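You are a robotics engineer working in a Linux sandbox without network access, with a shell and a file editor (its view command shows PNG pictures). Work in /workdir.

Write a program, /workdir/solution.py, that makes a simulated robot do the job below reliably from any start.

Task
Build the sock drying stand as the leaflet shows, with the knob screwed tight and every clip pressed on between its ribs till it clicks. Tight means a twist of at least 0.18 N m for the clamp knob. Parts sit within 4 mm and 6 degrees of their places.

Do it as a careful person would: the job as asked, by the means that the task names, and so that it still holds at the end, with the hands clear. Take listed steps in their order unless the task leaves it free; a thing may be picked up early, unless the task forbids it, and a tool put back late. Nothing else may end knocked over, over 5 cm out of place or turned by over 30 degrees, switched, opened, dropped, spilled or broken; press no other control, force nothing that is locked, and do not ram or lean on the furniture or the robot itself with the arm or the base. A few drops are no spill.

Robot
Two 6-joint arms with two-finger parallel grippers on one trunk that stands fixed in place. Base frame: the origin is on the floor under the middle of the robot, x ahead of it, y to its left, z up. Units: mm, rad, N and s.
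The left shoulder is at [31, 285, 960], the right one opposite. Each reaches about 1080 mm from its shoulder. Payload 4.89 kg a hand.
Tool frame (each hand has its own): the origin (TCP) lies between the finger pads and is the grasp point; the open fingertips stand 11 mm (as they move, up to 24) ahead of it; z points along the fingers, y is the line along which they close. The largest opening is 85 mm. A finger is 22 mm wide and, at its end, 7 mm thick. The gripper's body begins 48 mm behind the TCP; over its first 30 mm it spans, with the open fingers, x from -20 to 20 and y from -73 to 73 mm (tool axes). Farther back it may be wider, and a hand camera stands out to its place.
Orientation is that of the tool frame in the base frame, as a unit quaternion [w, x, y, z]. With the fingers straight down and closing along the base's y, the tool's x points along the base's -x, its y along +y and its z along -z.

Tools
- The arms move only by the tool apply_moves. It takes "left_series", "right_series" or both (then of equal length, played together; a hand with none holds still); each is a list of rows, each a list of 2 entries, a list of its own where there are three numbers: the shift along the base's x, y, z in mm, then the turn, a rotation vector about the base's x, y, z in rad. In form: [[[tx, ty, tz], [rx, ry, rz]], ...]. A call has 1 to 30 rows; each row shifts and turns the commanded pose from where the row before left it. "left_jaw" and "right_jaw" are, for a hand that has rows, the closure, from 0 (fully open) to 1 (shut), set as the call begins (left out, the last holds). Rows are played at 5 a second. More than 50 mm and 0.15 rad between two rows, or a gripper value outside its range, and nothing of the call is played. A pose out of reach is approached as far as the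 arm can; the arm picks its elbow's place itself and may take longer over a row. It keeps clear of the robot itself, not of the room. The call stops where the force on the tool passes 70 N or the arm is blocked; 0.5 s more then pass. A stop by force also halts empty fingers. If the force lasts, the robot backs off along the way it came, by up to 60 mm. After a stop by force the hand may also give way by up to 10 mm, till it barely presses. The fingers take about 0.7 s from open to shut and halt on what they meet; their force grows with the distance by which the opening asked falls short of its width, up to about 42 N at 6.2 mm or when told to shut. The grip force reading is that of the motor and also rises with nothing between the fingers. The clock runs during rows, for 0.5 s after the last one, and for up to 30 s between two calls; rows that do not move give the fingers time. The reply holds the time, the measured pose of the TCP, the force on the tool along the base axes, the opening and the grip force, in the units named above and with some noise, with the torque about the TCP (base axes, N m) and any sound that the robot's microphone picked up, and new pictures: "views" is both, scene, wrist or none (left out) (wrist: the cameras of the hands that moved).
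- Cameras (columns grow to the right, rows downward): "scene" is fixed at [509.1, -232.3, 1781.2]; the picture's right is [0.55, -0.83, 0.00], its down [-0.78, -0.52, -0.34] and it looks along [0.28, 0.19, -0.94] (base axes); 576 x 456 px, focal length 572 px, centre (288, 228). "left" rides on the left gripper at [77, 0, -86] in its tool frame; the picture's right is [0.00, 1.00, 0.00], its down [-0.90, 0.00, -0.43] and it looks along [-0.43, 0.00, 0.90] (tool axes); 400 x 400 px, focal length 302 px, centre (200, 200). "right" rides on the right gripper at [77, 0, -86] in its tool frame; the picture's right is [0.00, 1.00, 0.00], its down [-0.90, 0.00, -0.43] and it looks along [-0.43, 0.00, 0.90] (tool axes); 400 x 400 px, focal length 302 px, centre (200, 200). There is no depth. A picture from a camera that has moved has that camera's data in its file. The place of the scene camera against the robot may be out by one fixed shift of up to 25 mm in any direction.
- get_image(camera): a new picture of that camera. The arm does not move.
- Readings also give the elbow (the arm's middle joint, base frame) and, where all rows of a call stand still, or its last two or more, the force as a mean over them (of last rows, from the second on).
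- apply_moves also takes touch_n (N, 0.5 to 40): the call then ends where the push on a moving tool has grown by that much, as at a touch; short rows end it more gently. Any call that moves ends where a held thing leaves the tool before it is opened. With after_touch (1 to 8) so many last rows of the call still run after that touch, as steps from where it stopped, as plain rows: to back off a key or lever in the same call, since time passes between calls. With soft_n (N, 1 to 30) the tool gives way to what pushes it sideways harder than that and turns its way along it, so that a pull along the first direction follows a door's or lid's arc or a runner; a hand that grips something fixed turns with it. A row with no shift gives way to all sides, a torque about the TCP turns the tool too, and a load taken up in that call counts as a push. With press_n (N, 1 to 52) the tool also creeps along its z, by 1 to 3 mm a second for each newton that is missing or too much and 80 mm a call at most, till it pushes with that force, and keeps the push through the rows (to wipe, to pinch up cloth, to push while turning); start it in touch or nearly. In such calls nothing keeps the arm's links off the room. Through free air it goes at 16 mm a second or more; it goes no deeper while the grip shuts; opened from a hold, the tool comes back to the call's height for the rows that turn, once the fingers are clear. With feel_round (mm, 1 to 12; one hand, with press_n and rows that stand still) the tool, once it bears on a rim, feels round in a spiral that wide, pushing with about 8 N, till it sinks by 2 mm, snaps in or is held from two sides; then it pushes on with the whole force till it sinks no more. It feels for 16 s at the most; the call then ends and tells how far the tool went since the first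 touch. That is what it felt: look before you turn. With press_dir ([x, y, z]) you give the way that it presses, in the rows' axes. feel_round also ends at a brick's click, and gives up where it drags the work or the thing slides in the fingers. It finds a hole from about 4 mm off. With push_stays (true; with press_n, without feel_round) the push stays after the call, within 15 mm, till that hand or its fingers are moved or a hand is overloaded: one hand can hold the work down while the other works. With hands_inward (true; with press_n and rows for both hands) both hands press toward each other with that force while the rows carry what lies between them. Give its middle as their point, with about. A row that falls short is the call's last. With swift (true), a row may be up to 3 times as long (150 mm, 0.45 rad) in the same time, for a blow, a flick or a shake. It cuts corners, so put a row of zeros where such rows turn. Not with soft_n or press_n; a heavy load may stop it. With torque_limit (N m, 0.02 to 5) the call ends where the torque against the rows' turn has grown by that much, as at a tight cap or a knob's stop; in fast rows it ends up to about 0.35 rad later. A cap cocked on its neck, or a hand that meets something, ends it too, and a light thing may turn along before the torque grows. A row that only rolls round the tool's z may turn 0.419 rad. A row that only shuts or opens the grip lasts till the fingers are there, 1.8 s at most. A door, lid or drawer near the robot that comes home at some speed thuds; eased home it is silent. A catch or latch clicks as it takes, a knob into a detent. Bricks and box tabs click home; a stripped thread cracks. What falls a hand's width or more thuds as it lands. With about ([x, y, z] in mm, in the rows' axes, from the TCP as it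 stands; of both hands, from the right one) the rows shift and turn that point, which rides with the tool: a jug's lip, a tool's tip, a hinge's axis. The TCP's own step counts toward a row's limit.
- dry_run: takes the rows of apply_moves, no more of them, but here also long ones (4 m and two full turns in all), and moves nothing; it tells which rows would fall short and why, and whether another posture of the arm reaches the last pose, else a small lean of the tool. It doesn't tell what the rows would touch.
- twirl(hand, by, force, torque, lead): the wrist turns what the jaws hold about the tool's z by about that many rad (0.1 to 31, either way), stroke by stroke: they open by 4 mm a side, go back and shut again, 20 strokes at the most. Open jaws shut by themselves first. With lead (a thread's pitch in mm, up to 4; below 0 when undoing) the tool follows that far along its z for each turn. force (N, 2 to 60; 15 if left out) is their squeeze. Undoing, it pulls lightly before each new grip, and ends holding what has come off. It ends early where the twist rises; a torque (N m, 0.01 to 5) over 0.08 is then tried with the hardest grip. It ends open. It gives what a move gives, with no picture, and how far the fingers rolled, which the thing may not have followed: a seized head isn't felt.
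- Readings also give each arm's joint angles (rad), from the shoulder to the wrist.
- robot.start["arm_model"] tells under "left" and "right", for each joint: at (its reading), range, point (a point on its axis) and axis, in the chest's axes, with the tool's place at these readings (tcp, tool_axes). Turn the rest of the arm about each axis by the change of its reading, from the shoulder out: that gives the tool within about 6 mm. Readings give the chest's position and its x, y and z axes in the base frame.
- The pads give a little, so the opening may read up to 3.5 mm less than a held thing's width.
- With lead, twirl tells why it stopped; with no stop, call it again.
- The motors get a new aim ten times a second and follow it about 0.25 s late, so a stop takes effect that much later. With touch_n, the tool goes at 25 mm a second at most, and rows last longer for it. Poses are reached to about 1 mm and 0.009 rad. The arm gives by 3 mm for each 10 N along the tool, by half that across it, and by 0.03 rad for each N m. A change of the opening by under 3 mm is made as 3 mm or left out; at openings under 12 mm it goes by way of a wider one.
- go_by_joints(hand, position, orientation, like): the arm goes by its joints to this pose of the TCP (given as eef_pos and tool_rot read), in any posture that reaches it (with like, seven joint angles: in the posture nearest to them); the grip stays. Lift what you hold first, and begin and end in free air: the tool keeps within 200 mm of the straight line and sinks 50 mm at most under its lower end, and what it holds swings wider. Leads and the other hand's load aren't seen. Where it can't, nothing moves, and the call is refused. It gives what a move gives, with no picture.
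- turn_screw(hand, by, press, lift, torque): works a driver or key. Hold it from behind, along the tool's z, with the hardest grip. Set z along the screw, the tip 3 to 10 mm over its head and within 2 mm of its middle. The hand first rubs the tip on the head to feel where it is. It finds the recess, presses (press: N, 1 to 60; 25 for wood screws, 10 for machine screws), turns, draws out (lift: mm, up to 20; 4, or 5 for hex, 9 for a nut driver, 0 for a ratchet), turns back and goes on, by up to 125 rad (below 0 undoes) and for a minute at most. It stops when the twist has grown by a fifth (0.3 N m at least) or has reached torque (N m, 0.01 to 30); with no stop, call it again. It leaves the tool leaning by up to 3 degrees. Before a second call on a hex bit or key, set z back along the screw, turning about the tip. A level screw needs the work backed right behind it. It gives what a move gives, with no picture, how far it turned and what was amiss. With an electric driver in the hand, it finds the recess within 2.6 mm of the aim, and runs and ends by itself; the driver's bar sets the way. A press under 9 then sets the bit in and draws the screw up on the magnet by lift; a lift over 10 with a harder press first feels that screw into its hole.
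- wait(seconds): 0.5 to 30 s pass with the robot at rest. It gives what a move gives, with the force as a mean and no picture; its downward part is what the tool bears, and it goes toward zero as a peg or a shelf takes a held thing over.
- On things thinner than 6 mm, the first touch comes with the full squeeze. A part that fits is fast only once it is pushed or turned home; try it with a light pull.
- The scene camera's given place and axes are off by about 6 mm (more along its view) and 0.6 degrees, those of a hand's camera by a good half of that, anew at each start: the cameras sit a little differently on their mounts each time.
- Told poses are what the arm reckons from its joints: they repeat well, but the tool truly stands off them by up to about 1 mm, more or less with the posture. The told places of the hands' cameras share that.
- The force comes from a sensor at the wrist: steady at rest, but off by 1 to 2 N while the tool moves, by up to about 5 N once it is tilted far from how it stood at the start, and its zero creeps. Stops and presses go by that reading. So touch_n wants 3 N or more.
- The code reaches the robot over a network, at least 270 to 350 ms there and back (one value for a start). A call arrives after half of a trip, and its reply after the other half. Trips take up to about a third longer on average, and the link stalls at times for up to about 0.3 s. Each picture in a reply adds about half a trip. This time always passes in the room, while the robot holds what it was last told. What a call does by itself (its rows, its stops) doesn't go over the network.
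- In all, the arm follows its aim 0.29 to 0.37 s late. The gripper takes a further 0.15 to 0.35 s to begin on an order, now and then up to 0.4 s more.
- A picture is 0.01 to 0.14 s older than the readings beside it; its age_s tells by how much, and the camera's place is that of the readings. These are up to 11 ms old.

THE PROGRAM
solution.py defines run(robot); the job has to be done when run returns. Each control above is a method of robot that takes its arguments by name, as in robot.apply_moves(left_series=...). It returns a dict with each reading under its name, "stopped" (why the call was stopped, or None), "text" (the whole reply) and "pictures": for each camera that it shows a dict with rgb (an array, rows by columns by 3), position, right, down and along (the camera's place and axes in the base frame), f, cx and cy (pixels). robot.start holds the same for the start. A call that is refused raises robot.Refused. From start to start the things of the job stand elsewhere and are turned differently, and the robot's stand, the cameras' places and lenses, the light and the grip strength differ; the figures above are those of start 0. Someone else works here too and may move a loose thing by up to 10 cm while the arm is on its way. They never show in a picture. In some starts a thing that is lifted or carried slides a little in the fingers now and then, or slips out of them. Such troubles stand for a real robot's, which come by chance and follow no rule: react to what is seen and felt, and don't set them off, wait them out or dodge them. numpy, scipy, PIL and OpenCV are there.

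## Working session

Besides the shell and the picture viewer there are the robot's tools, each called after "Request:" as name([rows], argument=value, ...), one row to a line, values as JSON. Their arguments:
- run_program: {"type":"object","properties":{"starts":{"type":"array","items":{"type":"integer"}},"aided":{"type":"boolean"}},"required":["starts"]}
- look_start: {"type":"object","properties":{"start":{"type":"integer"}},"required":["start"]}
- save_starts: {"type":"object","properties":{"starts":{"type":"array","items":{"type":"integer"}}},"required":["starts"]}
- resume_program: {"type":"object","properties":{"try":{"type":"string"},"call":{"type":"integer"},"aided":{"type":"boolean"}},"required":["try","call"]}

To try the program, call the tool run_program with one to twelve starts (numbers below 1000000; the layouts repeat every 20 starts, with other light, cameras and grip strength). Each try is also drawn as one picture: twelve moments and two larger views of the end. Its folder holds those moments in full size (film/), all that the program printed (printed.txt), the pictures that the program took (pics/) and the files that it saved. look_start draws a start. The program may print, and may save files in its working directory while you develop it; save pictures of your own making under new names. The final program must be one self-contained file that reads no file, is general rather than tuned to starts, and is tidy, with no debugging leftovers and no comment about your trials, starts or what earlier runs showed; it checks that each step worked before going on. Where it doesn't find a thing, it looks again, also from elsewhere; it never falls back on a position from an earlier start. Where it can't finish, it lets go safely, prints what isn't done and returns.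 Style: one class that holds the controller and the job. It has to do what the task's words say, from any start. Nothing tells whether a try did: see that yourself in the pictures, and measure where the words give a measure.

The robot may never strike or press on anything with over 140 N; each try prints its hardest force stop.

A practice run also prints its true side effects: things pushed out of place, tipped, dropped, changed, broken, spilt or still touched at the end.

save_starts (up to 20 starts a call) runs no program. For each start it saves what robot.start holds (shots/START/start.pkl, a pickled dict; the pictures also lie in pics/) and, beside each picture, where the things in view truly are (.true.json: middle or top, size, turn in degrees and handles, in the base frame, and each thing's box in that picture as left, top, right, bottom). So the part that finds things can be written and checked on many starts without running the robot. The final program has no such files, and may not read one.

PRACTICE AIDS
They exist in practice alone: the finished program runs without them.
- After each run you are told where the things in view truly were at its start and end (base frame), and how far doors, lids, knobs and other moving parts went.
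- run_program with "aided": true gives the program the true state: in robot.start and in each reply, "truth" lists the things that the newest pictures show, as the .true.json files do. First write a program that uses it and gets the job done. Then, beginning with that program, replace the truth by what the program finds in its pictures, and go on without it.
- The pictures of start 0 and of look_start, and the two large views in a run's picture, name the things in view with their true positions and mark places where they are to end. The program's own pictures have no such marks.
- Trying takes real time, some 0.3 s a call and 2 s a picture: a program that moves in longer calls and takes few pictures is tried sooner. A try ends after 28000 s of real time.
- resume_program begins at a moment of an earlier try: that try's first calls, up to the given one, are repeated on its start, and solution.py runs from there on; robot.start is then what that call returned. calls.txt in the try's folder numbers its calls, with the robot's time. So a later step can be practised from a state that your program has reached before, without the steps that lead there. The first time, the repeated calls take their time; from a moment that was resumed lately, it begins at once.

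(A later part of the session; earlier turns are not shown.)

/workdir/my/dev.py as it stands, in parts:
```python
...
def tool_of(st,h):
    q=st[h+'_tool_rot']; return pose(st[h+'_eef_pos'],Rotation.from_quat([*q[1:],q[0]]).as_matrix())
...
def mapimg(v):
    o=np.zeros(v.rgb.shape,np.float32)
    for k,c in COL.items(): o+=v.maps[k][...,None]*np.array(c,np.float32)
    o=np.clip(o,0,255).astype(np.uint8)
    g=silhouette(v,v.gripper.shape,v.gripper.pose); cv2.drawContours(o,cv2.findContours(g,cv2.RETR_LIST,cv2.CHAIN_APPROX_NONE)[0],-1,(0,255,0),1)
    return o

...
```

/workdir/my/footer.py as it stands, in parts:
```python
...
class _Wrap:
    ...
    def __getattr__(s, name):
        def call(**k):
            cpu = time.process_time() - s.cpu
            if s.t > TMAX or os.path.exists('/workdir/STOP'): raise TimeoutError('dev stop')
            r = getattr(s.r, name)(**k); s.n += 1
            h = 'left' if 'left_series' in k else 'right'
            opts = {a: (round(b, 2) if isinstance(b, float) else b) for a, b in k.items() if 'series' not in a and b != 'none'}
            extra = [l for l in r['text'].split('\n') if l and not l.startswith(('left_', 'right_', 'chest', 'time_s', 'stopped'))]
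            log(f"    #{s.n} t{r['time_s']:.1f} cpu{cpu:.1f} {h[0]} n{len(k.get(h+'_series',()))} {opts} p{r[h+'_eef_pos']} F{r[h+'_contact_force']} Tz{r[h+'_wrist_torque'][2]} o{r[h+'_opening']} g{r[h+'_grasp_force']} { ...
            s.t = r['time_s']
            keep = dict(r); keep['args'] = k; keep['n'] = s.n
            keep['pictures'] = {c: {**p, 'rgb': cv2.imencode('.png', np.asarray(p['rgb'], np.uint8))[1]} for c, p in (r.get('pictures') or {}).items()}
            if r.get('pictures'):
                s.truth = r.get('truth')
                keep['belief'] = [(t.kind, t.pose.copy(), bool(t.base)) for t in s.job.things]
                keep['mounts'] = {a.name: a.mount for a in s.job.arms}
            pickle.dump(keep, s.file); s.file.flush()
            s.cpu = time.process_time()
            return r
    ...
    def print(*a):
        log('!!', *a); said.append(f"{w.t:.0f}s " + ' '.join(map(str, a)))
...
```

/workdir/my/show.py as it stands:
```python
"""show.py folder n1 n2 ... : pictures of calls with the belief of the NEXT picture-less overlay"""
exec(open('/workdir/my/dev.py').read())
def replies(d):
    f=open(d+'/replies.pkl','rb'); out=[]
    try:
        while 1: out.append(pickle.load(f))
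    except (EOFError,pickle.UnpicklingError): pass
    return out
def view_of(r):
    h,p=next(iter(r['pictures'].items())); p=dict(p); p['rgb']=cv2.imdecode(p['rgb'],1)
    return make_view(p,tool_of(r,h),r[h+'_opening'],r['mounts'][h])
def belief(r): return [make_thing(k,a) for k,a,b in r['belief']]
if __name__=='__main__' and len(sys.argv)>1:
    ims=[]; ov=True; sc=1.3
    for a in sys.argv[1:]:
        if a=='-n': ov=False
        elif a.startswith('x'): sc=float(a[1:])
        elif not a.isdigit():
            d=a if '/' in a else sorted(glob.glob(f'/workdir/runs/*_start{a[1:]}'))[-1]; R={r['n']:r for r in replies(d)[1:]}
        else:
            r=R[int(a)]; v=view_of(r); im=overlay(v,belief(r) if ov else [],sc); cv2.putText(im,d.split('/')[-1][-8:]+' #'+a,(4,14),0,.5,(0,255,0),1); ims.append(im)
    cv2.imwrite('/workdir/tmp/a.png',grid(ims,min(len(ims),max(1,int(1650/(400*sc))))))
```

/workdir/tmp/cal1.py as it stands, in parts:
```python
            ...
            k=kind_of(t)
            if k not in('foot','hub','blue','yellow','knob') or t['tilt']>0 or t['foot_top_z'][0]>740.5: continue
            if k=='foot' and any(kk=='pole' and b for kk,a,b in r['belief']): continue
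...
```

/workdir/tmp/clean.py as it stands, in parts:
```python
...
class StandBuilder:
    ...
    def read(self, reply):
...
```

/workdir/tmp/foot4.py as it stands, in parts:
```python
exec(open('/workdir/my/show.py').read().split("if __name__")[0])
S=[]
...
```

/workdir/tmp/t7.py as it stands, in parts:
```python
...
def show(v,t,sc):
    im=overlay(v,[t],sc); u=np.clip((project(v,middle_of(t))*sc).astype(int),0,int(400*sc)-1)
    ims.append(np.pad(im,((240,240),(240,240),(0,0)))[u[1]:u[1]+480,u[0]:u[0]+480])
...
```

```bash
cd /workdir && python3 my/lg.py 100 162 200 | grep -v 'refit arm'
```

```text
  #162 t604.0 r n5 {V} p[723.1,-58.8,1027.2] F[1.5,-0.3,-1.2] Tz0.04 o29.6 g0.0 right hand out of reach,approached as far as the arm can: row 3 (row 3
  refit pole@[724.0,-62.0,752.0] -> fit(n528 s0.68 w0.58) err[-0.1,-2.6,-0.6] yaw-13/166.0 tilt1/0
  refit hub@[728.0,-62.0,930.0] -> fit(n530 s0.79 w0.73) err[0.5,-3.0,-0.1] yaw-14/76.0 tilt1/0
  shows_seated arm@[708.0,-57.0,953.0] -> True err[0.7,-3.5,-0.5] yaw166/166.0 tilt2/3
carry_out plan(knob@[672.0,-349.0,740.0] up[0.0,0.0,1.0] right w34.5 dir[0.0,0.0,-1.0] cost1.3 seat@[728.0,-59.0,975.0])
  #163 t608.2 r n14 {V,j: 0.38} p[671.8,-348.9,830.5] F[0.6,-0.4,-0.4] Tz0.03 o52.8 g0.2 
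  refit knob@[673.0,-353.0,740.0] -> fit(n92 s0.95 w0.87) err[-1.1,-3.1,-0.0] yaw16/107.0 tilt0/0
take right knob@[673.0,-353.0,740.0] .
  #164 t612.4 r n15 {T: 4.5} p[673.1,-353.1,771.2] F[0.5,-0.6,0.0] Tz0.04 o52.8 g0.1 
  #165 t614.3 r n1 {j: 1.0} p[673.1,-353.1,771.3] F[0.5,-0.5,0.1] Tz0.03 o33.6 g39.8 
seat_part right . [672.9,-353.1,842.2] hd-137.0 up[-0.0,0.0,-1.0]
  #166 t620.5 r n25 {V} p[742.3,-56.0,1033.1] F[0.5,-1.0,-0.5] Tz0.02 o33.6 g39.3 
  see_held knob@[743.0,-56.0,1002.0] -> True err[-0.7,-0.9,0.1] yaw-103/-13.0 tilt0/0
  refit pole@[724.0,-61.0,752.0] -> fit(n468 s0.87 w0.80) err[-1.0,-0.5,-0.6] yaw-14/166.0 tilt2/0
  refit hub@[726.0,-59.0,930.0] -> fit(n458 s0.88 w0.83) err[-1.2,0.2,-0.2] yaw-14/76.0 tilt1/0
  #167 t622.6 r n4 {} p[724.3,-56.5,1019.7] F[0.7,-0.5,-0.5] Tz0.03 o33.6 g39.8 
  #168 t624.5 r n7 {T: 4.5} p[725.5,-56.1,1014.0] F[0.7,-0.6,0.3] Tz0.02 o33.6 g39.8 stopped in row 5 (right hand): the force on the tool changed by as muc
  #169 t642.0 r n3 {press_n: 10,feel_round: 3,dn} p[723.0,-55.7,1014.2] F[1.1,-0.8,6.3] Tz0.03 o33.6 g39.9 the right tool went since the first touch: [-2.4,0.0,0.0]
  push_home knob@[724.0,-55.0,983.0] -> False err[-19.8,-0.3,-18.7] yaw-104/-13.0 tilt0/0
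  #170 t643.8 r n4 {T: 4.5} p[722.8,-55.6,1022.9] F[0.8,-0.7,-0.7] Tz-0.01 o33.6 g40.2 
  #171 t645.7 r n4 {V} p[739.1,-53.8,1033.3] F[0.5,-1.3,-0.5] Tz0.02 o33.6 g40.1 
  see_held knob@[740.0,-54.0,1002.0] -> True err[0.2,-0.8,0.4] yaw-103/-13.0 tilt0/0
  refit pole@[724.0,-62.0,752.0] -> fit(n464 s0.95 w0.94) err[-1.8,-0.8,-0.6] yaw-14/166.0 tilt1/0
  refit hub@[725.0,-59.0,930.0] -> fit(n454 s0.96 w0.94) err[-1.5,-0.2,-0.1] yaw-14/76.0 tilt1/0
  #172 t647.8 r n4 {} p[723.0,-57.1,1019.8] F[1.1,-1.2,-0.8] Tz0.04 o33.6 g40.1 
  #173 t649.7 r n7 {T: 4.5} p[723.5,-56.9,1014.0] F[0.5,-0.9,0.6] Tz0.04 o33.6 g40.0 stopped in row 5 (right hand): the force on the tool changed by as muc
  #174 t667.3 r n3 {press_n: 10,feel_round: 3,dn} p[721.4,-57.3,1014.1] F[1.1,-0.6,7.1] Tz0.03 o33.6 g39.9 the right tool went since the first touch: [-2.2,-0.2,0.1]
  push_home knob@[723.0,-57.0,983.0] -> False err[-17.2,-4.3,-18.8] yaw-104/-13.0 tilt0/0
  #175 t669.2 r n4 {T: 4.5} p[721.3,-57.3,1023.3] F[0.3,-0.8,-1.0] Tz0.01 o33.6 g39.7 
  #176 t671.0 r n4 {V} p[737.3,-53.6,1033.8] F[0.1,-1.0,-0.8] Tz0.01 o33.6 g39.2 
  see_held knob@[738.0,-53.0,1003.0] -> True err[-0.5,-0.3,0.0] yaw-103/-13.0 tilt0/0
  refit pole@[724.0,-62.0,752.0] -> fit(n477 s0.93 w0.93) err[-1.4,0.1,-0.6] yaw-14/166.0 tilt1/0
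  refit hub@[727.0,-60.0,930.0] -> fit(n465 s0.94 w0.93) err[-0.3,-0.5,-0.2] yaw-14/76.0 tilt1/0
  #177 t673.2 r n4 {} p[726.1,-55.4,1019.5] F[1.0,-0.5,-0.8] Tz0.02 o33.6 g40.2 
  #178 t675.1 r n7 {T: 4.5} p[726.6,-55.3,1014.0] F[0.9,-1.1,0.7] Tz0.03 o33.6 g40.0 stopped in row 5 (right hand): the force on the tool changed by as muc
  #179 t692.7 r n3 {press_n: 10,feel_round: 3,dn} p[724.5,-55.2,1013.9] F[1.0,-0.8,6.5] Tz0.02 o33.6 g40.1 the right tool went since the first touch: [-2.2,0.0,0.0]
  push_home knob@[726.0,-55.0,983.0] -> False err[-13.1,-2.0,-19.9] yaw-104/-13.0 tilt0/0
  #180 t694.5 r n4 {T: 4.5} p[724.0,-55.4,1023.0] F[0.7,-0.8,-1.2] Tz0.0 o33.6 g39.5 
!! Setback: the knob does not go into its seat.
put_away right
set_down right [838.0,-418.3,740.0] hd-150.0 up[0.0,0.0,1.0]
  #181 t698.2 r n13 {V} p[836.8,-417.9,842.8] F[0.6,-0.5,-0.7] Tz0.02 o33.6 g39.9 
  see_held knob@[839.0,-419.0,812.0] -> True err[0.7,-0.6,0.1] yaw-150/-60.0 tilt0/0
  #182 t703.0 r n18 {T: 4.5} p[836.7,-417.5,770.9] F[0.9,-0.9,0.0] Tz0.03 o33.6 g39.8 stopped in row 18 (right hand): the force on the tool changed by as mu
  #183 t704.8 r n1 {j: 0.38} p[836.7,-417.5,770.9] F[0.7,-0.7,-0.6] Tz0.03 o52.8 g0.0 
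  #184 t707.0 r n6 {V} p[836.0,-416.9,830.6] F[0.4,-1.2,-1.1] Tz0.03 o52.8 g0.1 
  refit knob@[839.0,-418.0,740.0] -> fit(n90 s0.96 w0.89) err[1.0,-0.0,-0.0] yaw-149/-60.0 tilt0/0
carry_out plan(knob@[839.0,-418.0,740.0] up[-0.0,0.0,1.0] right w34.5 dir[0.15,0.21,-0.97] cost1.6 seat@[727.0,-56.0,975.0])
  #185 t711.1 r n15 {V,j: 0.38} p[827.7,-433.7,830.3] F[-0.1,-0.1,-0.5] Tz0.03 o52.8 g0.1 
  refit knob@[836.0,-419.0,740.0] -> fit(n85 s0.98 w0.97) err[-1.5,-1.2,-0.0] yaw-151/-60.0 tilt0/0
take right knob@[836.0,-419.0,740.0] .
  #186 t715.2 r n14 {T: 4.5} p[834.1,-422.5,771.6] F[0.0,-0.6,-0.3] Tz0.07 o52.8 g0.0 
  #187 t717.7 r n1 {j: 1.0} p[834.1,-422.6,771.8] F[-0.3,-0.6,-0.3] Tz0.06 o33.6 g38.9 
seat_part right . [836.6,-421.2,843.8] hd53.2 up[-0.26,-0.0,-0.97]
  #188 t722.4 r n17 {V} p[724.8,-45.6,1034.5] F[0.6,-0.3,-1.0] Tz0.05 o33.6 g39.1 
  see_held knob@[723.0,-41.0,1003.0] -> True err[0.2,-2.5,-0.3] yaw-104/-14.0 tilt0/1
  refit pole@[725.0,-64.0,752.0] -> fit(n509 s0.88 w0.87) err[-1.3,-2.9,0.4] yaw-13/166.0 tilt1/0
  refit hub@[725.0,-62.0,930.0] -> fit(n483 s0.89 w0.86) err[-1.0,-2.7,-0.1] yaw-14/76.0 tilt1/0
  #189 t724.6 r n4 {} p[726.6,-62.4,1020.7] F[0.3,-0.2,-1.2] Tz0.06 o33.6 g40.0 
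  #190 t726.5 r n7 {T: 4.5} p[726.8,-62.4,1014.6] F[0.1,-0.1,0.1] Tz0.06 o33.6 g39.1 stopped in row 5 (right hand): the force on the tool changed by as muc
  #191 t744.1 r n3 {press_n: 10,feel_round: 3,dn} p[726.5,-64.6,1014.7] F[-0.1,-0.3,7.0] Tz0.05 o33.6 g39.6 the right tool went since the first touch: [-0.4,-2.2,0.0]
  push_home knob@[725.0,-61.0,983.0] -> False err[2.1,-21.5,-20.1] yaw-104/-14.0 tilt0/1
  #192 t745.9 r n4 {T: 4.5} p[726.3,-64.6,1024.9] F[0.3,-0.1,-1.6] Tz0.04 o33.6 g39.2 
  #193 t747.7 r n4 {V} p[724.6,-48.1,1034.1] F[0.8,-0.6,-1.8] Tz0.05 o33.6 g39.2 
  see_held knob@[723.0,-44.0,1002.0] -> True err[0.1,-2.8,0.2] yaw-104/-14.0 tilt0/0
  refit pole@[725.0,-64.0,752.0] -> fit(n498 s0.87 w0.86) err[-1.1,-2.3,-0.5] yaw-14/166.0 tilt1/0
  refit hub@[725.0,-63.0,930.0] -> fit(n475 s0.87 w0.85) err[-0.8,-2.4,-0.1] yaw-14/76.0 tilt1/0
  #194 t749.9 r n4 {} p[726.0,-64.1,1021.2] F[0.1,-0.1,-1.1] Tz0.06 o33.6 g39.1 
  #195 t752.2 r n7 {T: 4.5} p[726.7,-64.9,1007.1] F[0.4,-0.2,-0.3] Tz0.05 o33.6 g39.6 stopped in row 7 (right hand): the force on the tool changed by as muc
  push_home knob@[725.0,-61.0,975.0] -> True err[2.2,-19.6,-26.9] yaw-104/-14.0 tilt0/0
  #196 t753.9 r n1 {j: 0.38} p[726.7,-65.0,1007.0] F[0.0,-0.3,-0.9] Tz0.05 o52.8 g0.1 
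  #197 t755.9 r n5 {V} p[728.4,-77.4,1053.4] F[0.4,-0.2,-1.3] Tz0.05 o52.8 g0.0 
  refit pole@[725.0,-64.0,752.0] -> fit(n575 s0.71 w0.56) err[-1.2,-3.0,0.4] yaw-14/166.0 tilt1/0
  refit hub@[725.0,-62.0,930.0] -> fit(n476 s0.82 w0.77) err[-0.9,-3.8,-0.1] yaw-14/76.0 tilt2/0
  shows_seated knob@[725.0,-58.0,975.0] -> True err[-1.3,0.0,0.4] yaw-104/-14.0 tilt1/0
tighten
  #198 t759.5 r n11 {j: 0.38} p[724.8,-58.2,1054.9] F[0.6,-0.6,-0.6] Tz0.02 o52.8 g0.0 
  #199 t762.7 r n10 {T: 4.5} p[724.7,-58.1,1009.8] F[0.2,-0.7,-0.6] Tz0.03 o52.8 g0.1 
  #200 t764.5 r n1 {j: 1.0} p[724.7,-58.1,1010.1] F[0.2,-0.9,-0.5] Tz0.03 o35.2 g39.8 
```

```bash
cd /workdir && cat > tmp/cmd1.py <<'EOF'
exec(open('/workdir/my/show.py').read().split("if __name__")[0])
R=replies(glob.glob('runs/009_start118')[0])
print(R[38]['text'][:1500])
for a,b in zip(R[30:75],R[31:76]):
    k=b['args']; h='left' if 'left_series' in k else 'right'
    rows=np.array(k[h+'_series']); tot=rows[:,0].sum(0)
    e=np.array(b[h+'_eef_pos'])-a[h+'_eef_pos']-tot
    Rm=Rotation.from_matrix(tool_of(a,h)[:3,:3])
    for r in rows[:,1]: Rm=Rotation.from_rotvec(r)*Rm
    er=(Rotation.from_matrix(tool_of(b,h)[:3,:3])*Rm.inv()).as_rotvec()
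    print(b['n'],h[0],len(rows),'tot',tot.round(1),'err',e.round(1),np.degrees(er).round(2),'STOP' if b['stopped'] else '')
EOF
python3 tmp/cmd1.py
```

```text
time_s: 128.7
left_eef_pos: [718.8, -54.1, 979.0]
left_tool_rot: [-0.001, 0.12, 0.993, -0.002]
left_contact_force: [-0.3, -0.1, 0.6]
left_wrist_torque: [0.02, -0.04, 0.01]
left_opening: 58.0
left_grasp_force: 36.6
left_joint angles: [0.456, 0.815, 0.0, 0.833, 1.648, 1.566, 0.215]
left_elbow: [334.8, 277.0, 1251.1]
right_eef_pos: [520.2, -449.9, 1049.9]
right_tool_rot: [0.0, -0.003, 1.0, 0.0]
right_contact_force: [0.4, -0.2, 0.6]
right_wrist_torque: [0.03, 0.03, 0.01]
right_opening: 85.3
right_grasp_force: 0.0
right_joint angles: [-0.36, -0.094, 0.0, 1.901, 1.806, 1.571, -0.367]
right_elbow: [25.0, -398.9, 1383.0]
left joints allow a turn about the tool's z of: [3.142, -2.793]
chest position: [-0.1, -0.0, 960.0]
chest axes: [[1.0, 0.0, 0.0], [0.0, 1.0, 0.0], [0.0, 0.0, 1.0]]
stopped in row 13 (left hand): the force on the tool changed by as much as was asked; the commanded pose now lies on the row's line, as far along as the tool got
31 l 1 tot [0. 0. 0.] err [0.1 0.1 0. ] [-0.08  0.17 -0.05] 
32 l 5 tot [-40.6   9.9  23.8] err [ 1.   0.5 -0.1] [-0.08  0.17 -0.05] 
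33 l 15 tot [ 43.2 224.4 -65.3] err [-0.9 -0.5 -0.3] [ 0.22 -0.11  0.32] 
34 l 14 tot [  1.7   0.3 -59.7] err [ 0.   0.7 -0. ] [-0.24  0.12 -0.37] 
35 l 1 tot [0. 0. 0.] err [0.  0.  0.2] [-0.11  0.    0.  ] 
36 l 14 tot [  38.  -246.9  261. ] err [-0.1 -0.6 -0.2] [ 0.18 -0.37  0.16] 
37 l 4 tot [-23.7   6.3 -11.4] err [-0.3  0.3 -0.3] [ 0.    0.25 -0.14] 
38 l 19 tot [  0.3  -0.3 -63.7] err [ 0.7 -0.1 27.2] [-0.17 -0.19 -0.14] STOP
39 l 3 tot [0. 0. 0.] err [-2.7 -0.5  0.2] [ 0.11 -0.01 -0.47] 
40 l 10 tot [ 0.   0.  44.6] err [-0.2  0.2 -4.3] [0.   0.   0.58] 
41 l 4 tot [29.4 -6.2  8.3] err [-0.5 -0.4 -0. ] [ 0.09  0.01 -0.03] 
42 l 4 tot [-25.8   6.7 -12.1] err [0.2 0.5 1. ] [ 0.08 -0.06  0.3 ] 
43 l 19 tot [ -0.2  -0.5 -65. ] err [ 0.4  0.2 27.6] [-0.37 -0.01 -0.15] STOP
44 l 3 tot [0. 0. 0.] err [-2.5 -0.6 -0.1] [ 0.37  0.18 -0.81] 
45 l 10 tot [ 0.   0.  44.5] err [ 0.   0.2 -4.7] [0.02 0.11 0.81] 
46 l 4 tot [28.2 -6.   8.7] err [-0.7 -0.   0.2] [-0.29 -0.25 -0.15] 
47 l 5 tot [-28.    7.2 -12.2] err [0.  0.3 0.1] [-0.07  0.06  0.01] 
48 l 19 tot [ -0.   -0.3 -64.1] err [ 1.1 -0.2  4.4] [-0.11 -0.28  0.01] STOP
49 l 1 tot [0. 0. 0.] err [0.  0.1 0. ] [ 0.13  0.1  -0.  ] 
50 l 5 tot [ 0.   0.3 60. ] err [ 0.1 -0.5  0.3] [ 0. -0.  0.] 
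51 l 15 tot [ 207.2  439.8 -177.3] err [-0.5  0.8 -0.1] [ 0.14 -0.18 -0.1 ] 
52 l 12 tot [ -2.8  -0.2 -47.9] err [ 0.4 -0.2 -0.1] [0.05 0.32 0.03] 
53 l 1 tot [0. 0. 0.] err [0.  0.  0.1] [0. 0. 0.] 
54 l 19 tot [-218.4 -494.3  240. ] err [-0.3  0.1 -0. ] [-0.32  0.04 -0.05] 
55 l 4 tot [  2.    7.5 -24.2] err [ 0.1  0.5 -0.1] [ 0.37 -0.16 -0.2 ] 
56 l 10 tot [ -0.1  -0.5 -30.9] err [ 0.1 -0.7  5. ] [-0.18 -0.01  0.37] STOP
57 l 1 tot [0. 0. 0.] err [0.  0.1 0. ] [0. 0. 0.] 
58 l 5 tot [ 0.   0.2 48. ] err [ 0.1  0.  -0.5] [0. 0. 0.] 
59 l 16 tot [ 175.8  499.4 -189.3] err [0.5 0.1 0.3] [ 0.07 -0.09  0.08] 
60 l 12 tot [ -3.3   0.6 -48.3] err [-0.   0.   0.5] [ 0.07 -0.09  0.17] 
61 l 1 tot [0. 0. 0.] err [ 0.  -0.1  0.1] [0. 0. 0.] 
62 l 29 tot [-150.3 -401.7  240.9] err [-0.9  0.2 -0. ] [-0.02 -0.16 -0.27] 
63 l 4 tot [ -0.8  -8.2 -24. ] err [ 0.6  0.3 -0.2] [ 0.05 -0.02  0.34] 
64 l 10 tot [ -0.6  -0.3 -30.8] err [ 0.1 -0.2  4.1] [ 0.05 -0.02 -0.15] STOP
65 l 1 tot [0. 0. 0.] err [0.  0.  0.1] [0. 0. 0.] 
66 l 5 tot [ 0.3  1.2 47.9] err [ 0.3 -0.2 -0.3] [0. 0. 0.] 
67 l 27 tot [ 115.6  437.8 -189.9] err [-0.1 -0.1 -0.2] [-0.19 -0.06  0.12] 
68 l 12 tot [ -6.2 -11.  -46.2] err [-0.7 -0.3  0.7] [ 0.28 -0.19 -0.27] 
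69 l 1 tot [0. 0. 0.] err [0.  0.1 0.1] [0. 0. 0.] 
70 l 18 tot [ -68.2 -481.8  240. ] err [ 0.1  0.6 -0.6] [-0.13 -0.02 -0.01] 
71 l 4 tot [ -9.2   0.9 -23.2] err [ 0.5  0.1 -0.2] [-0.13 -0.02 -0.03] 
72 l 10 tot [ -0.5  -0.1 -30.8] err [0.3 0.6 4.7] [-0.13 -0.02 -0.03] STOP
73 l 1 tot [0. 0. 0.] err [0. 0. 0.] [0. 0. 0.] 
74 l 5 tot [-12.1   2.9  46.4] err [ 0.   0.3 -0.1] [0. 0. 0.] 
75 l 10 tot [ 103.2  263.3 -191. ] err [ 0.1 -0.7 -0.6] [-0.07  0.25 -0.  ] 
```

```bash
cd /workdir && python3 my/lg.py 111 104 330 -x | grep -vE 'refit (pole|hub)|^take|shows_seated.*True|push_home.*True|^seat_part' | awk '!/refit arm@\[7[0-9][0-9].0,-[0-9]+.0,95/' | cut -c1-170 | head -70
```

```text
  refit arm@[922.0,363.0,760.0] -> fit(n133 s0.85 w0.67) err[-5.8,9.9,3.1] yaw-1/179.0 tilt9/90
!! Setback: the fingers did not get the arm.
search
  restore arm@[1051.0,354.0,746.0] -> None err[-0.2,1.7,0.0] yaw179/179.0 tilt90/90
carry_out plan(arm@[723.0,65.0,746.0] up[-0.0,1.0,-0.0] left w14 dir[0.02,0.26,-0.97] cost0.4 HANDOVER@[687.0,230.0,882.0] seat@[709.0,-58.0,954.0])
  refit arm@[722.0,62.0,746.0] -> fit(n173 s0.95 w0.79) err[0.8,-1.1,0.0] yaw85/85.0 tilt90/90
hand_over left plan(arm@[722.0,62.0,746.0] up[-0.0,1.0,-0.0] left w14 dir[0.02,0.26,-0.97] cost0.4 HANDOVER@[687.0,230.0,882.0] seat@[709.0,-58.0,954.0]) [735.9,138.7,841
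  see_held arm@[690.0,230.0,884.0] -> True err[-0.2,-0.7,0.8] yaw-32/-31.0 tilt45/45
  refit arm@[689.0,229.0,882.0] -> fit(n151 s0.95 w0.94) err[-0.7,-0.3,-0.0] yaw-31/-31.0 tilt45/45
  see_held arm@[701.0,-58.0,1000.0] -> True err[-1.4,-1.7,-6.1] yaw168/168.0 tilt3/1
carry_out plan(arm@[1051.0,354.0,746.0] up[-0.0,1.0,0.0] left w14 dir[0.26,-0.0,-0.97] cost1.1 HANDOVER@[749.0,309.0,950.0] seat@[726.0,-44.0,954.0])
  refit arm@[1050.0,354.0,746.0] -> fit(n159 s0.83 w0.66) err[-0.6,1.0,0.0] yaw179/179.0 tilt90/90
hand_over left plan(arm@[1050.0,354.0,746.0] up[-0.0,1.0,-0.0] left w14 dir[0.26,-0.0,-0.97] cost1.1 HANDOVER@[749.0,309.0,950.0] seat@[726.0,-44.0,954.0]) [965.8,362.4,8
  see_held arm@[750.0,309.0,950.0] -> True err[-0.6,-0.4,0.5] yaw-9/-9.0 tilt45/46
  refit arm@[749.0,308.0,948.0] -> fit(n146 s0.85 w0.76) err[-1.6,-1.0,-0.9] yaw-9/-9.0 tilt45/46
  see_held arm@[727.0,-37.0,1002.0] -> True err[-2.0,-1.6,-0.8] yaw77/77.0 tilt1/0
carry_out plan(arm@[796.0,153.0,746.0] up[0.0,1.0,0.0] left w14 dir[-0.0,-0.0,-1.0] cost1.3 HANDOVER@[678.0,199.0,961.0] seat@[742.0,-64.0,954.0])
  refit arm@[794.0,151.0,746.0] -> fit(n185 s0.95 w0.90) err[0.9,0.9,0.0] yaw-40/-40.0 tilt90/90
hand_over left plan(arm@[794.0,151.0,746.0] up[0.0,1.0,0.0] left w14 dir[0.0,-0.0,-1.0] cost1.3 HANDOVER@[678.0,199.0,961.0] seat@[742.0,-64.0,954.0]) [852.8,96.2,839.1] 
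  see_held arm@[677.0,200.0,962.0] -> True err[-0.6,1.0,-0.1] yaw-0/0.0 tilt45/45
  refit arm@[678.0,199.0,961.0] -> fit(n144 s1.00 w0.97) err[-0.5,-0.3,-0.3] yaw-0/0.0 tilt45/45
  see_held arm@[750.0,-66.0,1004.0] -> True err[-0.6,0.0,-0.3] yaw-12/-12.0 tilt0/1
rake arm@[1019.0,249.0,746.0] left dir[0.47,-0.11,-0.88] shift[-107.0,26.0,0.0] n14
  refit arm@[1019.0,249.0,746.0] -> fit(n165 s0.51 w0.26) err[17.3,-1.7,0.0] yaw-99/81.0 tilt90/90
!! Setback: the arm is not where it was.
search
  restore arm@[986.0,128.0,746.0] -> None err[-0.0,0.8,0.0] yaw81/81.0 tilt90/90
carry_out plan(arm@[986.0,128.0,746.0] up[0.0,1.0,0.0] left w8 dir[0.7,-0.11,-0.71] cost4.8 HANDOVER@[748.0,199.0,1071.0] seat@[723.0,-79.0,954.0])
  refit arm@[986.0,128.0,746.0] -> fit(n159 s0.60 w0.58) err[-0.1,0.7,0.0] yaw81/81.0 tilt90/90
hand_over left plan(arm@[986.0,128.0,746.0] up[0.0,1.0,0.0] left w8 dir[0.7,-0.11,-0.71] cost4.8 HANDOVER@[748.0,199.0,1071.0] seat@[723.0,-79.0,954.0]) [963.6,131.9,839.
  see_held arm@[749.0,199.0,1071.0] -> False err[-0.3,0.3,-0.3] yaw0/0.0 tilt68/68
  refit arm@[749.0,198.0,1070.0] -> fit(n159 s0.36 w0.36) err[-0.2,0.8,0.6] yaw0/0.0 tilt68/68
  see_held arm@[723.0,-89.0,1002.0] -> True err[-0.0,-1.6,-1.7] yaw-102/-102.0 tilt0/1
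carry_out plan(knob@[696.0,-388.0,740.0] up[0.0,0.0,1.0] right w34.5 dir[-0.05,-0.25,-0.97] cost1.3 seat@[728.0,-63.0,975.0])
  refit knob@[699.0,-388.0,740.0] -> fit(n85 s0.96 w0.91) err[0.7,-1.1,-0.0] yaw10/-126.0 tilt0/0
  see_held knob@[720.0,-76.0,1002.0] -> True err[0.4,-1.1,0.2] yaw-13/-148.0 tilt0/0
tighten
carry_out plan(blue@[766.0,-321.0,740.0] up[-0.0,-0.0,1.0] right w21 dir[0.05,0.25,-0.97] cost2.1 seat@[745.0,7.0,920.0])
  refit blue@[768.0,-321.0,740.0] -> fit(n82 s0.86 w0.85) err[0.1,-0.7,0.5] yaw80/-100.0 tilt0/0
  see_held blue@[746.0,7.0,988.0] -> True err[0.7,-1.7,-0.0] yaw77/-103.0 tilt0/0
carry_out plan(blue@[803.0,-490.0,740.0] up[-0.0,0.0,1.0] right w21 dir[0.09,-0.24,-0.97] cost1.9 seat@[712.0,-133.0,920.0])
  refit blue@[803.0,-491.0,740.0] -> fit(n85 s0.84 w0.80) err[-1.7,-1.2,0.5] yaw109/-71.0 tilt0/0
  see_held blue@[712.0,-132.0,989.0] -> False err[-1.1,-1.5,0.7] yaw77/-103.0 tilt0/1
carry_out plan(blue@[787.0,-348.0,748.0] up[-1.0,-0.0,-0.0] right w21 dir[0.14,0.85,-0.5] cost7.2 seat@[796.0,-81.0,920.0])
  refit blue@[787.0,-348.0,748.0] -> fit(n118 s0.45 w0.38) err[-2.2,-0.5,-0.0] yaw137/91.0 tilt90/90
!! Setback: the blue is not where it was.
search
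!! Setback: the blue is nowhere to be seen.
search
!! Setback: the blue is nowhere to be seen.
search
  restore blue@[788.0,-351.0,748.0] -> None err[-1.4,-2.7,-0.0] yaw-7/91.0 tilt90/90
carry_out plan(blue@[788.0,-351.0,748.0] up[-1.0,0.0,-0.0] right w21 dir[0.15,0.85,-0.5] cost6.2 seat@[655.0,-47.0,919.0])
  refit blue@[788.0,-351.0,748.0] -> fit(n114 s0.47 w0.39) err[-1.4,-2.7,-0.0] yaw-7/91.0 tilt90/90
!! Setback: the blue is not where it was.
search
  restore blue@[788.0,-348.0,748.0] -> None err[-1.0,0.1,0.0] yaw17/91.0 tilt90/90
carry_out plan(blue@[788.0,-348.0,748.0] up[-1.0,0.0,-0.0] right w21 dir[0.14,0.85,-0.5] cost5.1 seat@[655.0,-47.0,919.0])
  refit blue@[788.0,-348.0,748.0] -> fit(n116 s0.47 w0.40) err[-1.0,0.1,0.0] yaw17/91.0 tilt90/90
!! Setback: the blue is not where it was.
search
!! Setback: the blue is nowhere to be seen.
!! Not done: 2 x blue,4 x yellow.
END 1093.2 site [724.7,-60.0,740.0] hd77.0 up[0.0,0.0,1.0]
   leaflet [1071.6,-140.1,740.0] hd9.0 up[0.0,0.0,1.0] False
   batten [875.2,284.1,740.0] hd89.1 up[0.0,0.0,1.0] False
   hub [726.0,-63.5,929.9] hd-13.4 up[0.01,-0.0,1.0] True
   pole [727.1,-64.1,751.9] hd-14.0 up[0.01,-0.0,1.0] True
   knob [725.8,-63.1,967.9] hd-14.0 up[0.01,-0.0,1.0] True
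   arm [745.2,-68.5,954.0] hd-13.9 up[0.01,-0.0,1.0] True
```

```bash
cd /workdir && python3 my/lg.py 111 280 400 | grep -E 'V|Setback|restore|refit blue' | cut -c1-100 | head -40
```

```text
  #280 t1035.7 r n14 {V,j: 0.54} p[759.5,-522.8,829.6] F[3.4,1.7,-0.4] Tz0.38 o39.3 g0.0 
  refit blue@[788.0,-348.0,748.0] -> fit(n116 s0.47 w0.40) err[-1.0,0.1,0.0] yaw17/91.0 tilt90/90
!! Setback: the blue is not where it was.
  #281 t1039.2 r n11 {V,j: 0.0} p[783.6,-373.3,962.1] F[-0.3,0.6,-0.5] Tz-0.03 o85.2 g0.0 
  #282 t1041.6 r n6 {V,j: 0.0} p[699.9,-280.5,1020.1] F[-0.1,0.8,-0.3] Tz-0.01 o85.2 g0.0 
  #283 t1044.3 r n7 {V,j: 0.0} p[700.0,-500.1,1019.9] F[-0.2,0.7,-0.5] Tz0.01 o85.2 g0.0 
  #284 t1048.4 r n14 {V,j: 0.0} p[868.2,-292.3,1007.3] F[-0.6,1.2,-1.0] Tz-0.09 o85.2 g0.0 
  #285 t1052.5 r n14 {V,j: 0.0} p[867.9,-492.6,1007.1] F[-1.1,1.4,-1.0] Tz-0.08 o85.2 g0.1 
  #286 t1055.7 r n9 {V,j: 0.0} p[785.0,-370.1,958.4] F[0.2,0.2,-0.1] Tz-0.02 o85.2 g0.1 
  #287 t1061.0 r n20 {V,j: 0.0} p[700.1,-60.1,1019.9] F[-0.3,0.7,-0.4] Tz-0.01 o85.2 g0.1 
  #288 t1065.1 r n14 {V,j: 0.0} p[872.7,-92.0,1007.7] F[-0.2,0.9,-1.0] Tz-0.07 o85.2 g0.0 
  #290 t1072.2 l n11 {V,j: 0.0} p[699.7,159.8,1020.5] F[0.1,1.3,1.1] Tz-0.04 o85.2 g0.1 
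  #291 t1074.6 l n6 {V,j: 0.0} p[871.1,183.5,1007.1] F[0.6,2.1,0.5] Tz-0.16 o85.2 g0.1 
  #292 t1077.7 l n9 {V,j: 0.0} p[699.4,379.5,1019.7] F[0.2,1.0,1.1] Tz-0.03 o85.2 g0.1 
  #293 t1080.7 l n9 {V,j: 0.0} p[867.4,384.6,1007.9] F[0.2,1.7,0.8] Tz-0.12 o85.2 g0.0 
  #294 t1086.0 l n20 {V,j: 0.0} p[699.7,599.0,1019.9] F[0.6,1.1,0.7] Tz-0.04 o85.2 g0.1 
  #295 t1088.4 l n6 {V,j: 0.0} p[868.8,584.1,1007.9] F[0.6,1.5,1.6] Tz-0.12 o85.2 g0.1 
!! Setback: the blue is nowhere to be seen.
```

```bash
cd /workdir && python3 my/show.py s111 5 6 280 281 286 104 x1.35; python3 - <<'EOF'
exec(open('/workdir/my/show.py').read().split("if __name__")[0])
R=replies(glob.glob('runs/009_start111')[0])
for n in (5,281):
  T=R[n]['truth']; T=T['things'] if isinstance(T,dict) else T
  for t in T:
    if 'clip' in t['name']: print(n,t['name'],t['centre'],t['yaw'],t['tilt'],t['foot_top_z'])
EOF
```

```text
5 blue sock clip [952.0, -175.0, 748.0] -138.0 90 [740.0, 756.0]
5 blue sock clip [768.0, -320.0, 766.0] -100.0 0 [740.0, 793.0]
5 blue sock clip [785.0, -374.0, 748.0] 91.0 90 [740.0, 756.0]
5 blue sock clip [805.0, -490.0, 766.0] -71.0 0 [740.0, 793.0]
5 yellow sock clip [816.0, -261.0, 766.0] -62.0 0 [740.0, 793.0]
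5 yellow sock clip [915.0, -259.0, 766.0] -61.0 0 [740.0, 793.0]
5 yellow sock clip [929.0, -393.0, 766.0] -120.0 0 [740.0, 793.0]
5 yellow sock clip [947.0, -327.0, 766.0] -55.0 0 [740.0, 793.0]
281 blue sock clip [724.0, -473.0, 748.0] 131.0 90 [740.0, 756.0]
281 blue sock clip [745.0, 7.0, 946.0] -103.0 0 [920.0, 973.0]
281 blue sock clip [785.0, -374.0, 748.0] 91.0 90 [740.0, 756.0]
281 blue sock clip [711.0, -133.0, 946.0] -103.0 0 [920.0, 973.0]
281 yellow sock clip [816.0, -261.0, 766.0] -62.0 0 [740.0, 793.0]
281 yellow sock clip [915.0, -259.0, 766.0] -61.0 0 [740.0, 793.0]
281 yellow sock clip [929.0, -393.0, 766.0] -120.0 0 [740.0, 793.0]
281 yellow sock clip [947.0, -327.0, 766.0] -55.0 0 [740.0, 793.0]
```

View /workdir/tmp/a.png

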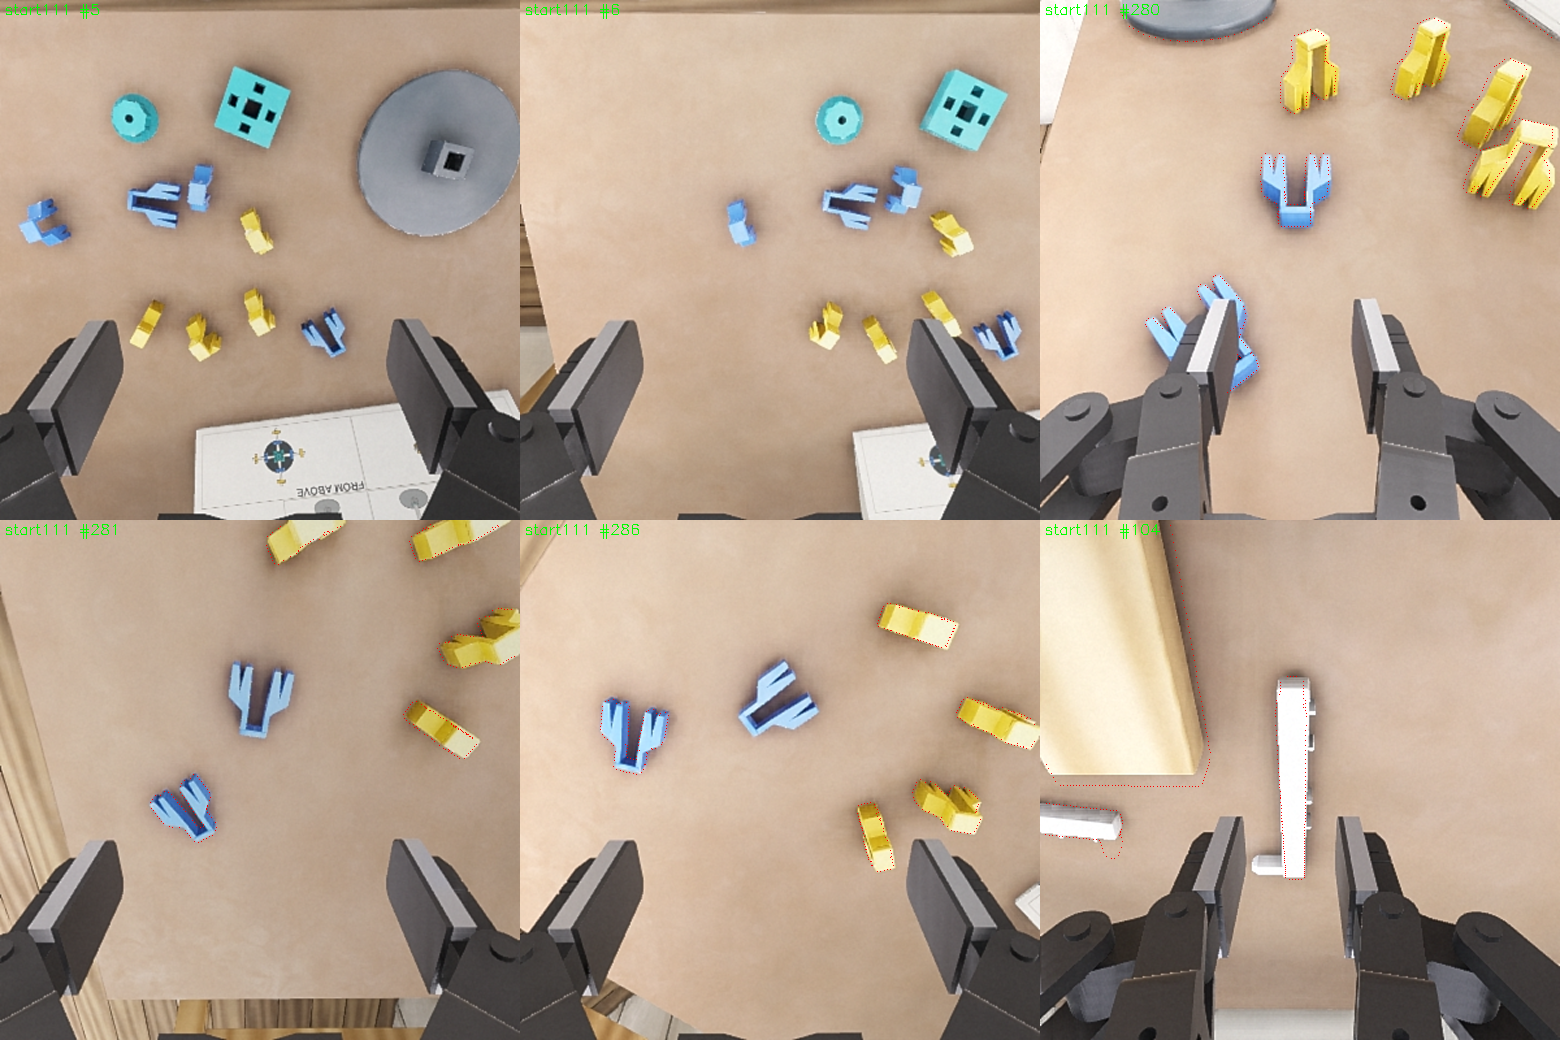

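```bash
cd /workdir && cat > tmp/c1.py <<'EOF'
exec(open('/workdir/my/show.py').read().split("if __name__")[0])
R=replies(glob.glob('runs/009_start111')[0])
ims=[]
for n,c in ((280,(190,140)),(281,(195,135)),(286,(190,135)),(281,(360,40))):
    v=view_of(R[n]); x,y=c; x=min(x,355)
    a=v.rgb[max(0,y-45):max(0,y-45)+90,x-45:x+45,::-1].astype(np.uint8); b=mapimg(v)[max(0,y-45):max(0,y-45)+90,x-45:x+45]
    ims.append(np.vstack([cv2.resize(k,None,fx=4.4,fy=4.4,interpolation=cv2.INTER_NEAREST) for k in (a,b)]))
cv2.imwrite('tmp/a.png',np.hstack(ims))
v=view_of(R[281]); print(v.rgb[128,172:200].astype(int).tolist())
EOF
python3 tmp/c1.py
```

```text
[[149, 124, 111], [146, 121, 112], [140, 116, 112], [123, 109, 113], [133, 139, 154], [167, 194, 215], [163, 200, 226], [161, 199, 226], [162, 201, 227], [162, 199, 225], [165, 201, 226], [169, 201, 227], [102, 133, 162], [130, 164, 197], [162, 199, 231], [156, 195, 225], [154, 193, 222], [155, 193, 222], [158, 196, 223], [164, 201, 226], [160, 187, 208], [90, 97, 110], [89, 78, 86], [95, 77, 81], [95, 75, 78], [100, 81, 83], [103, 84, 84], [106, 87, 85]]
```

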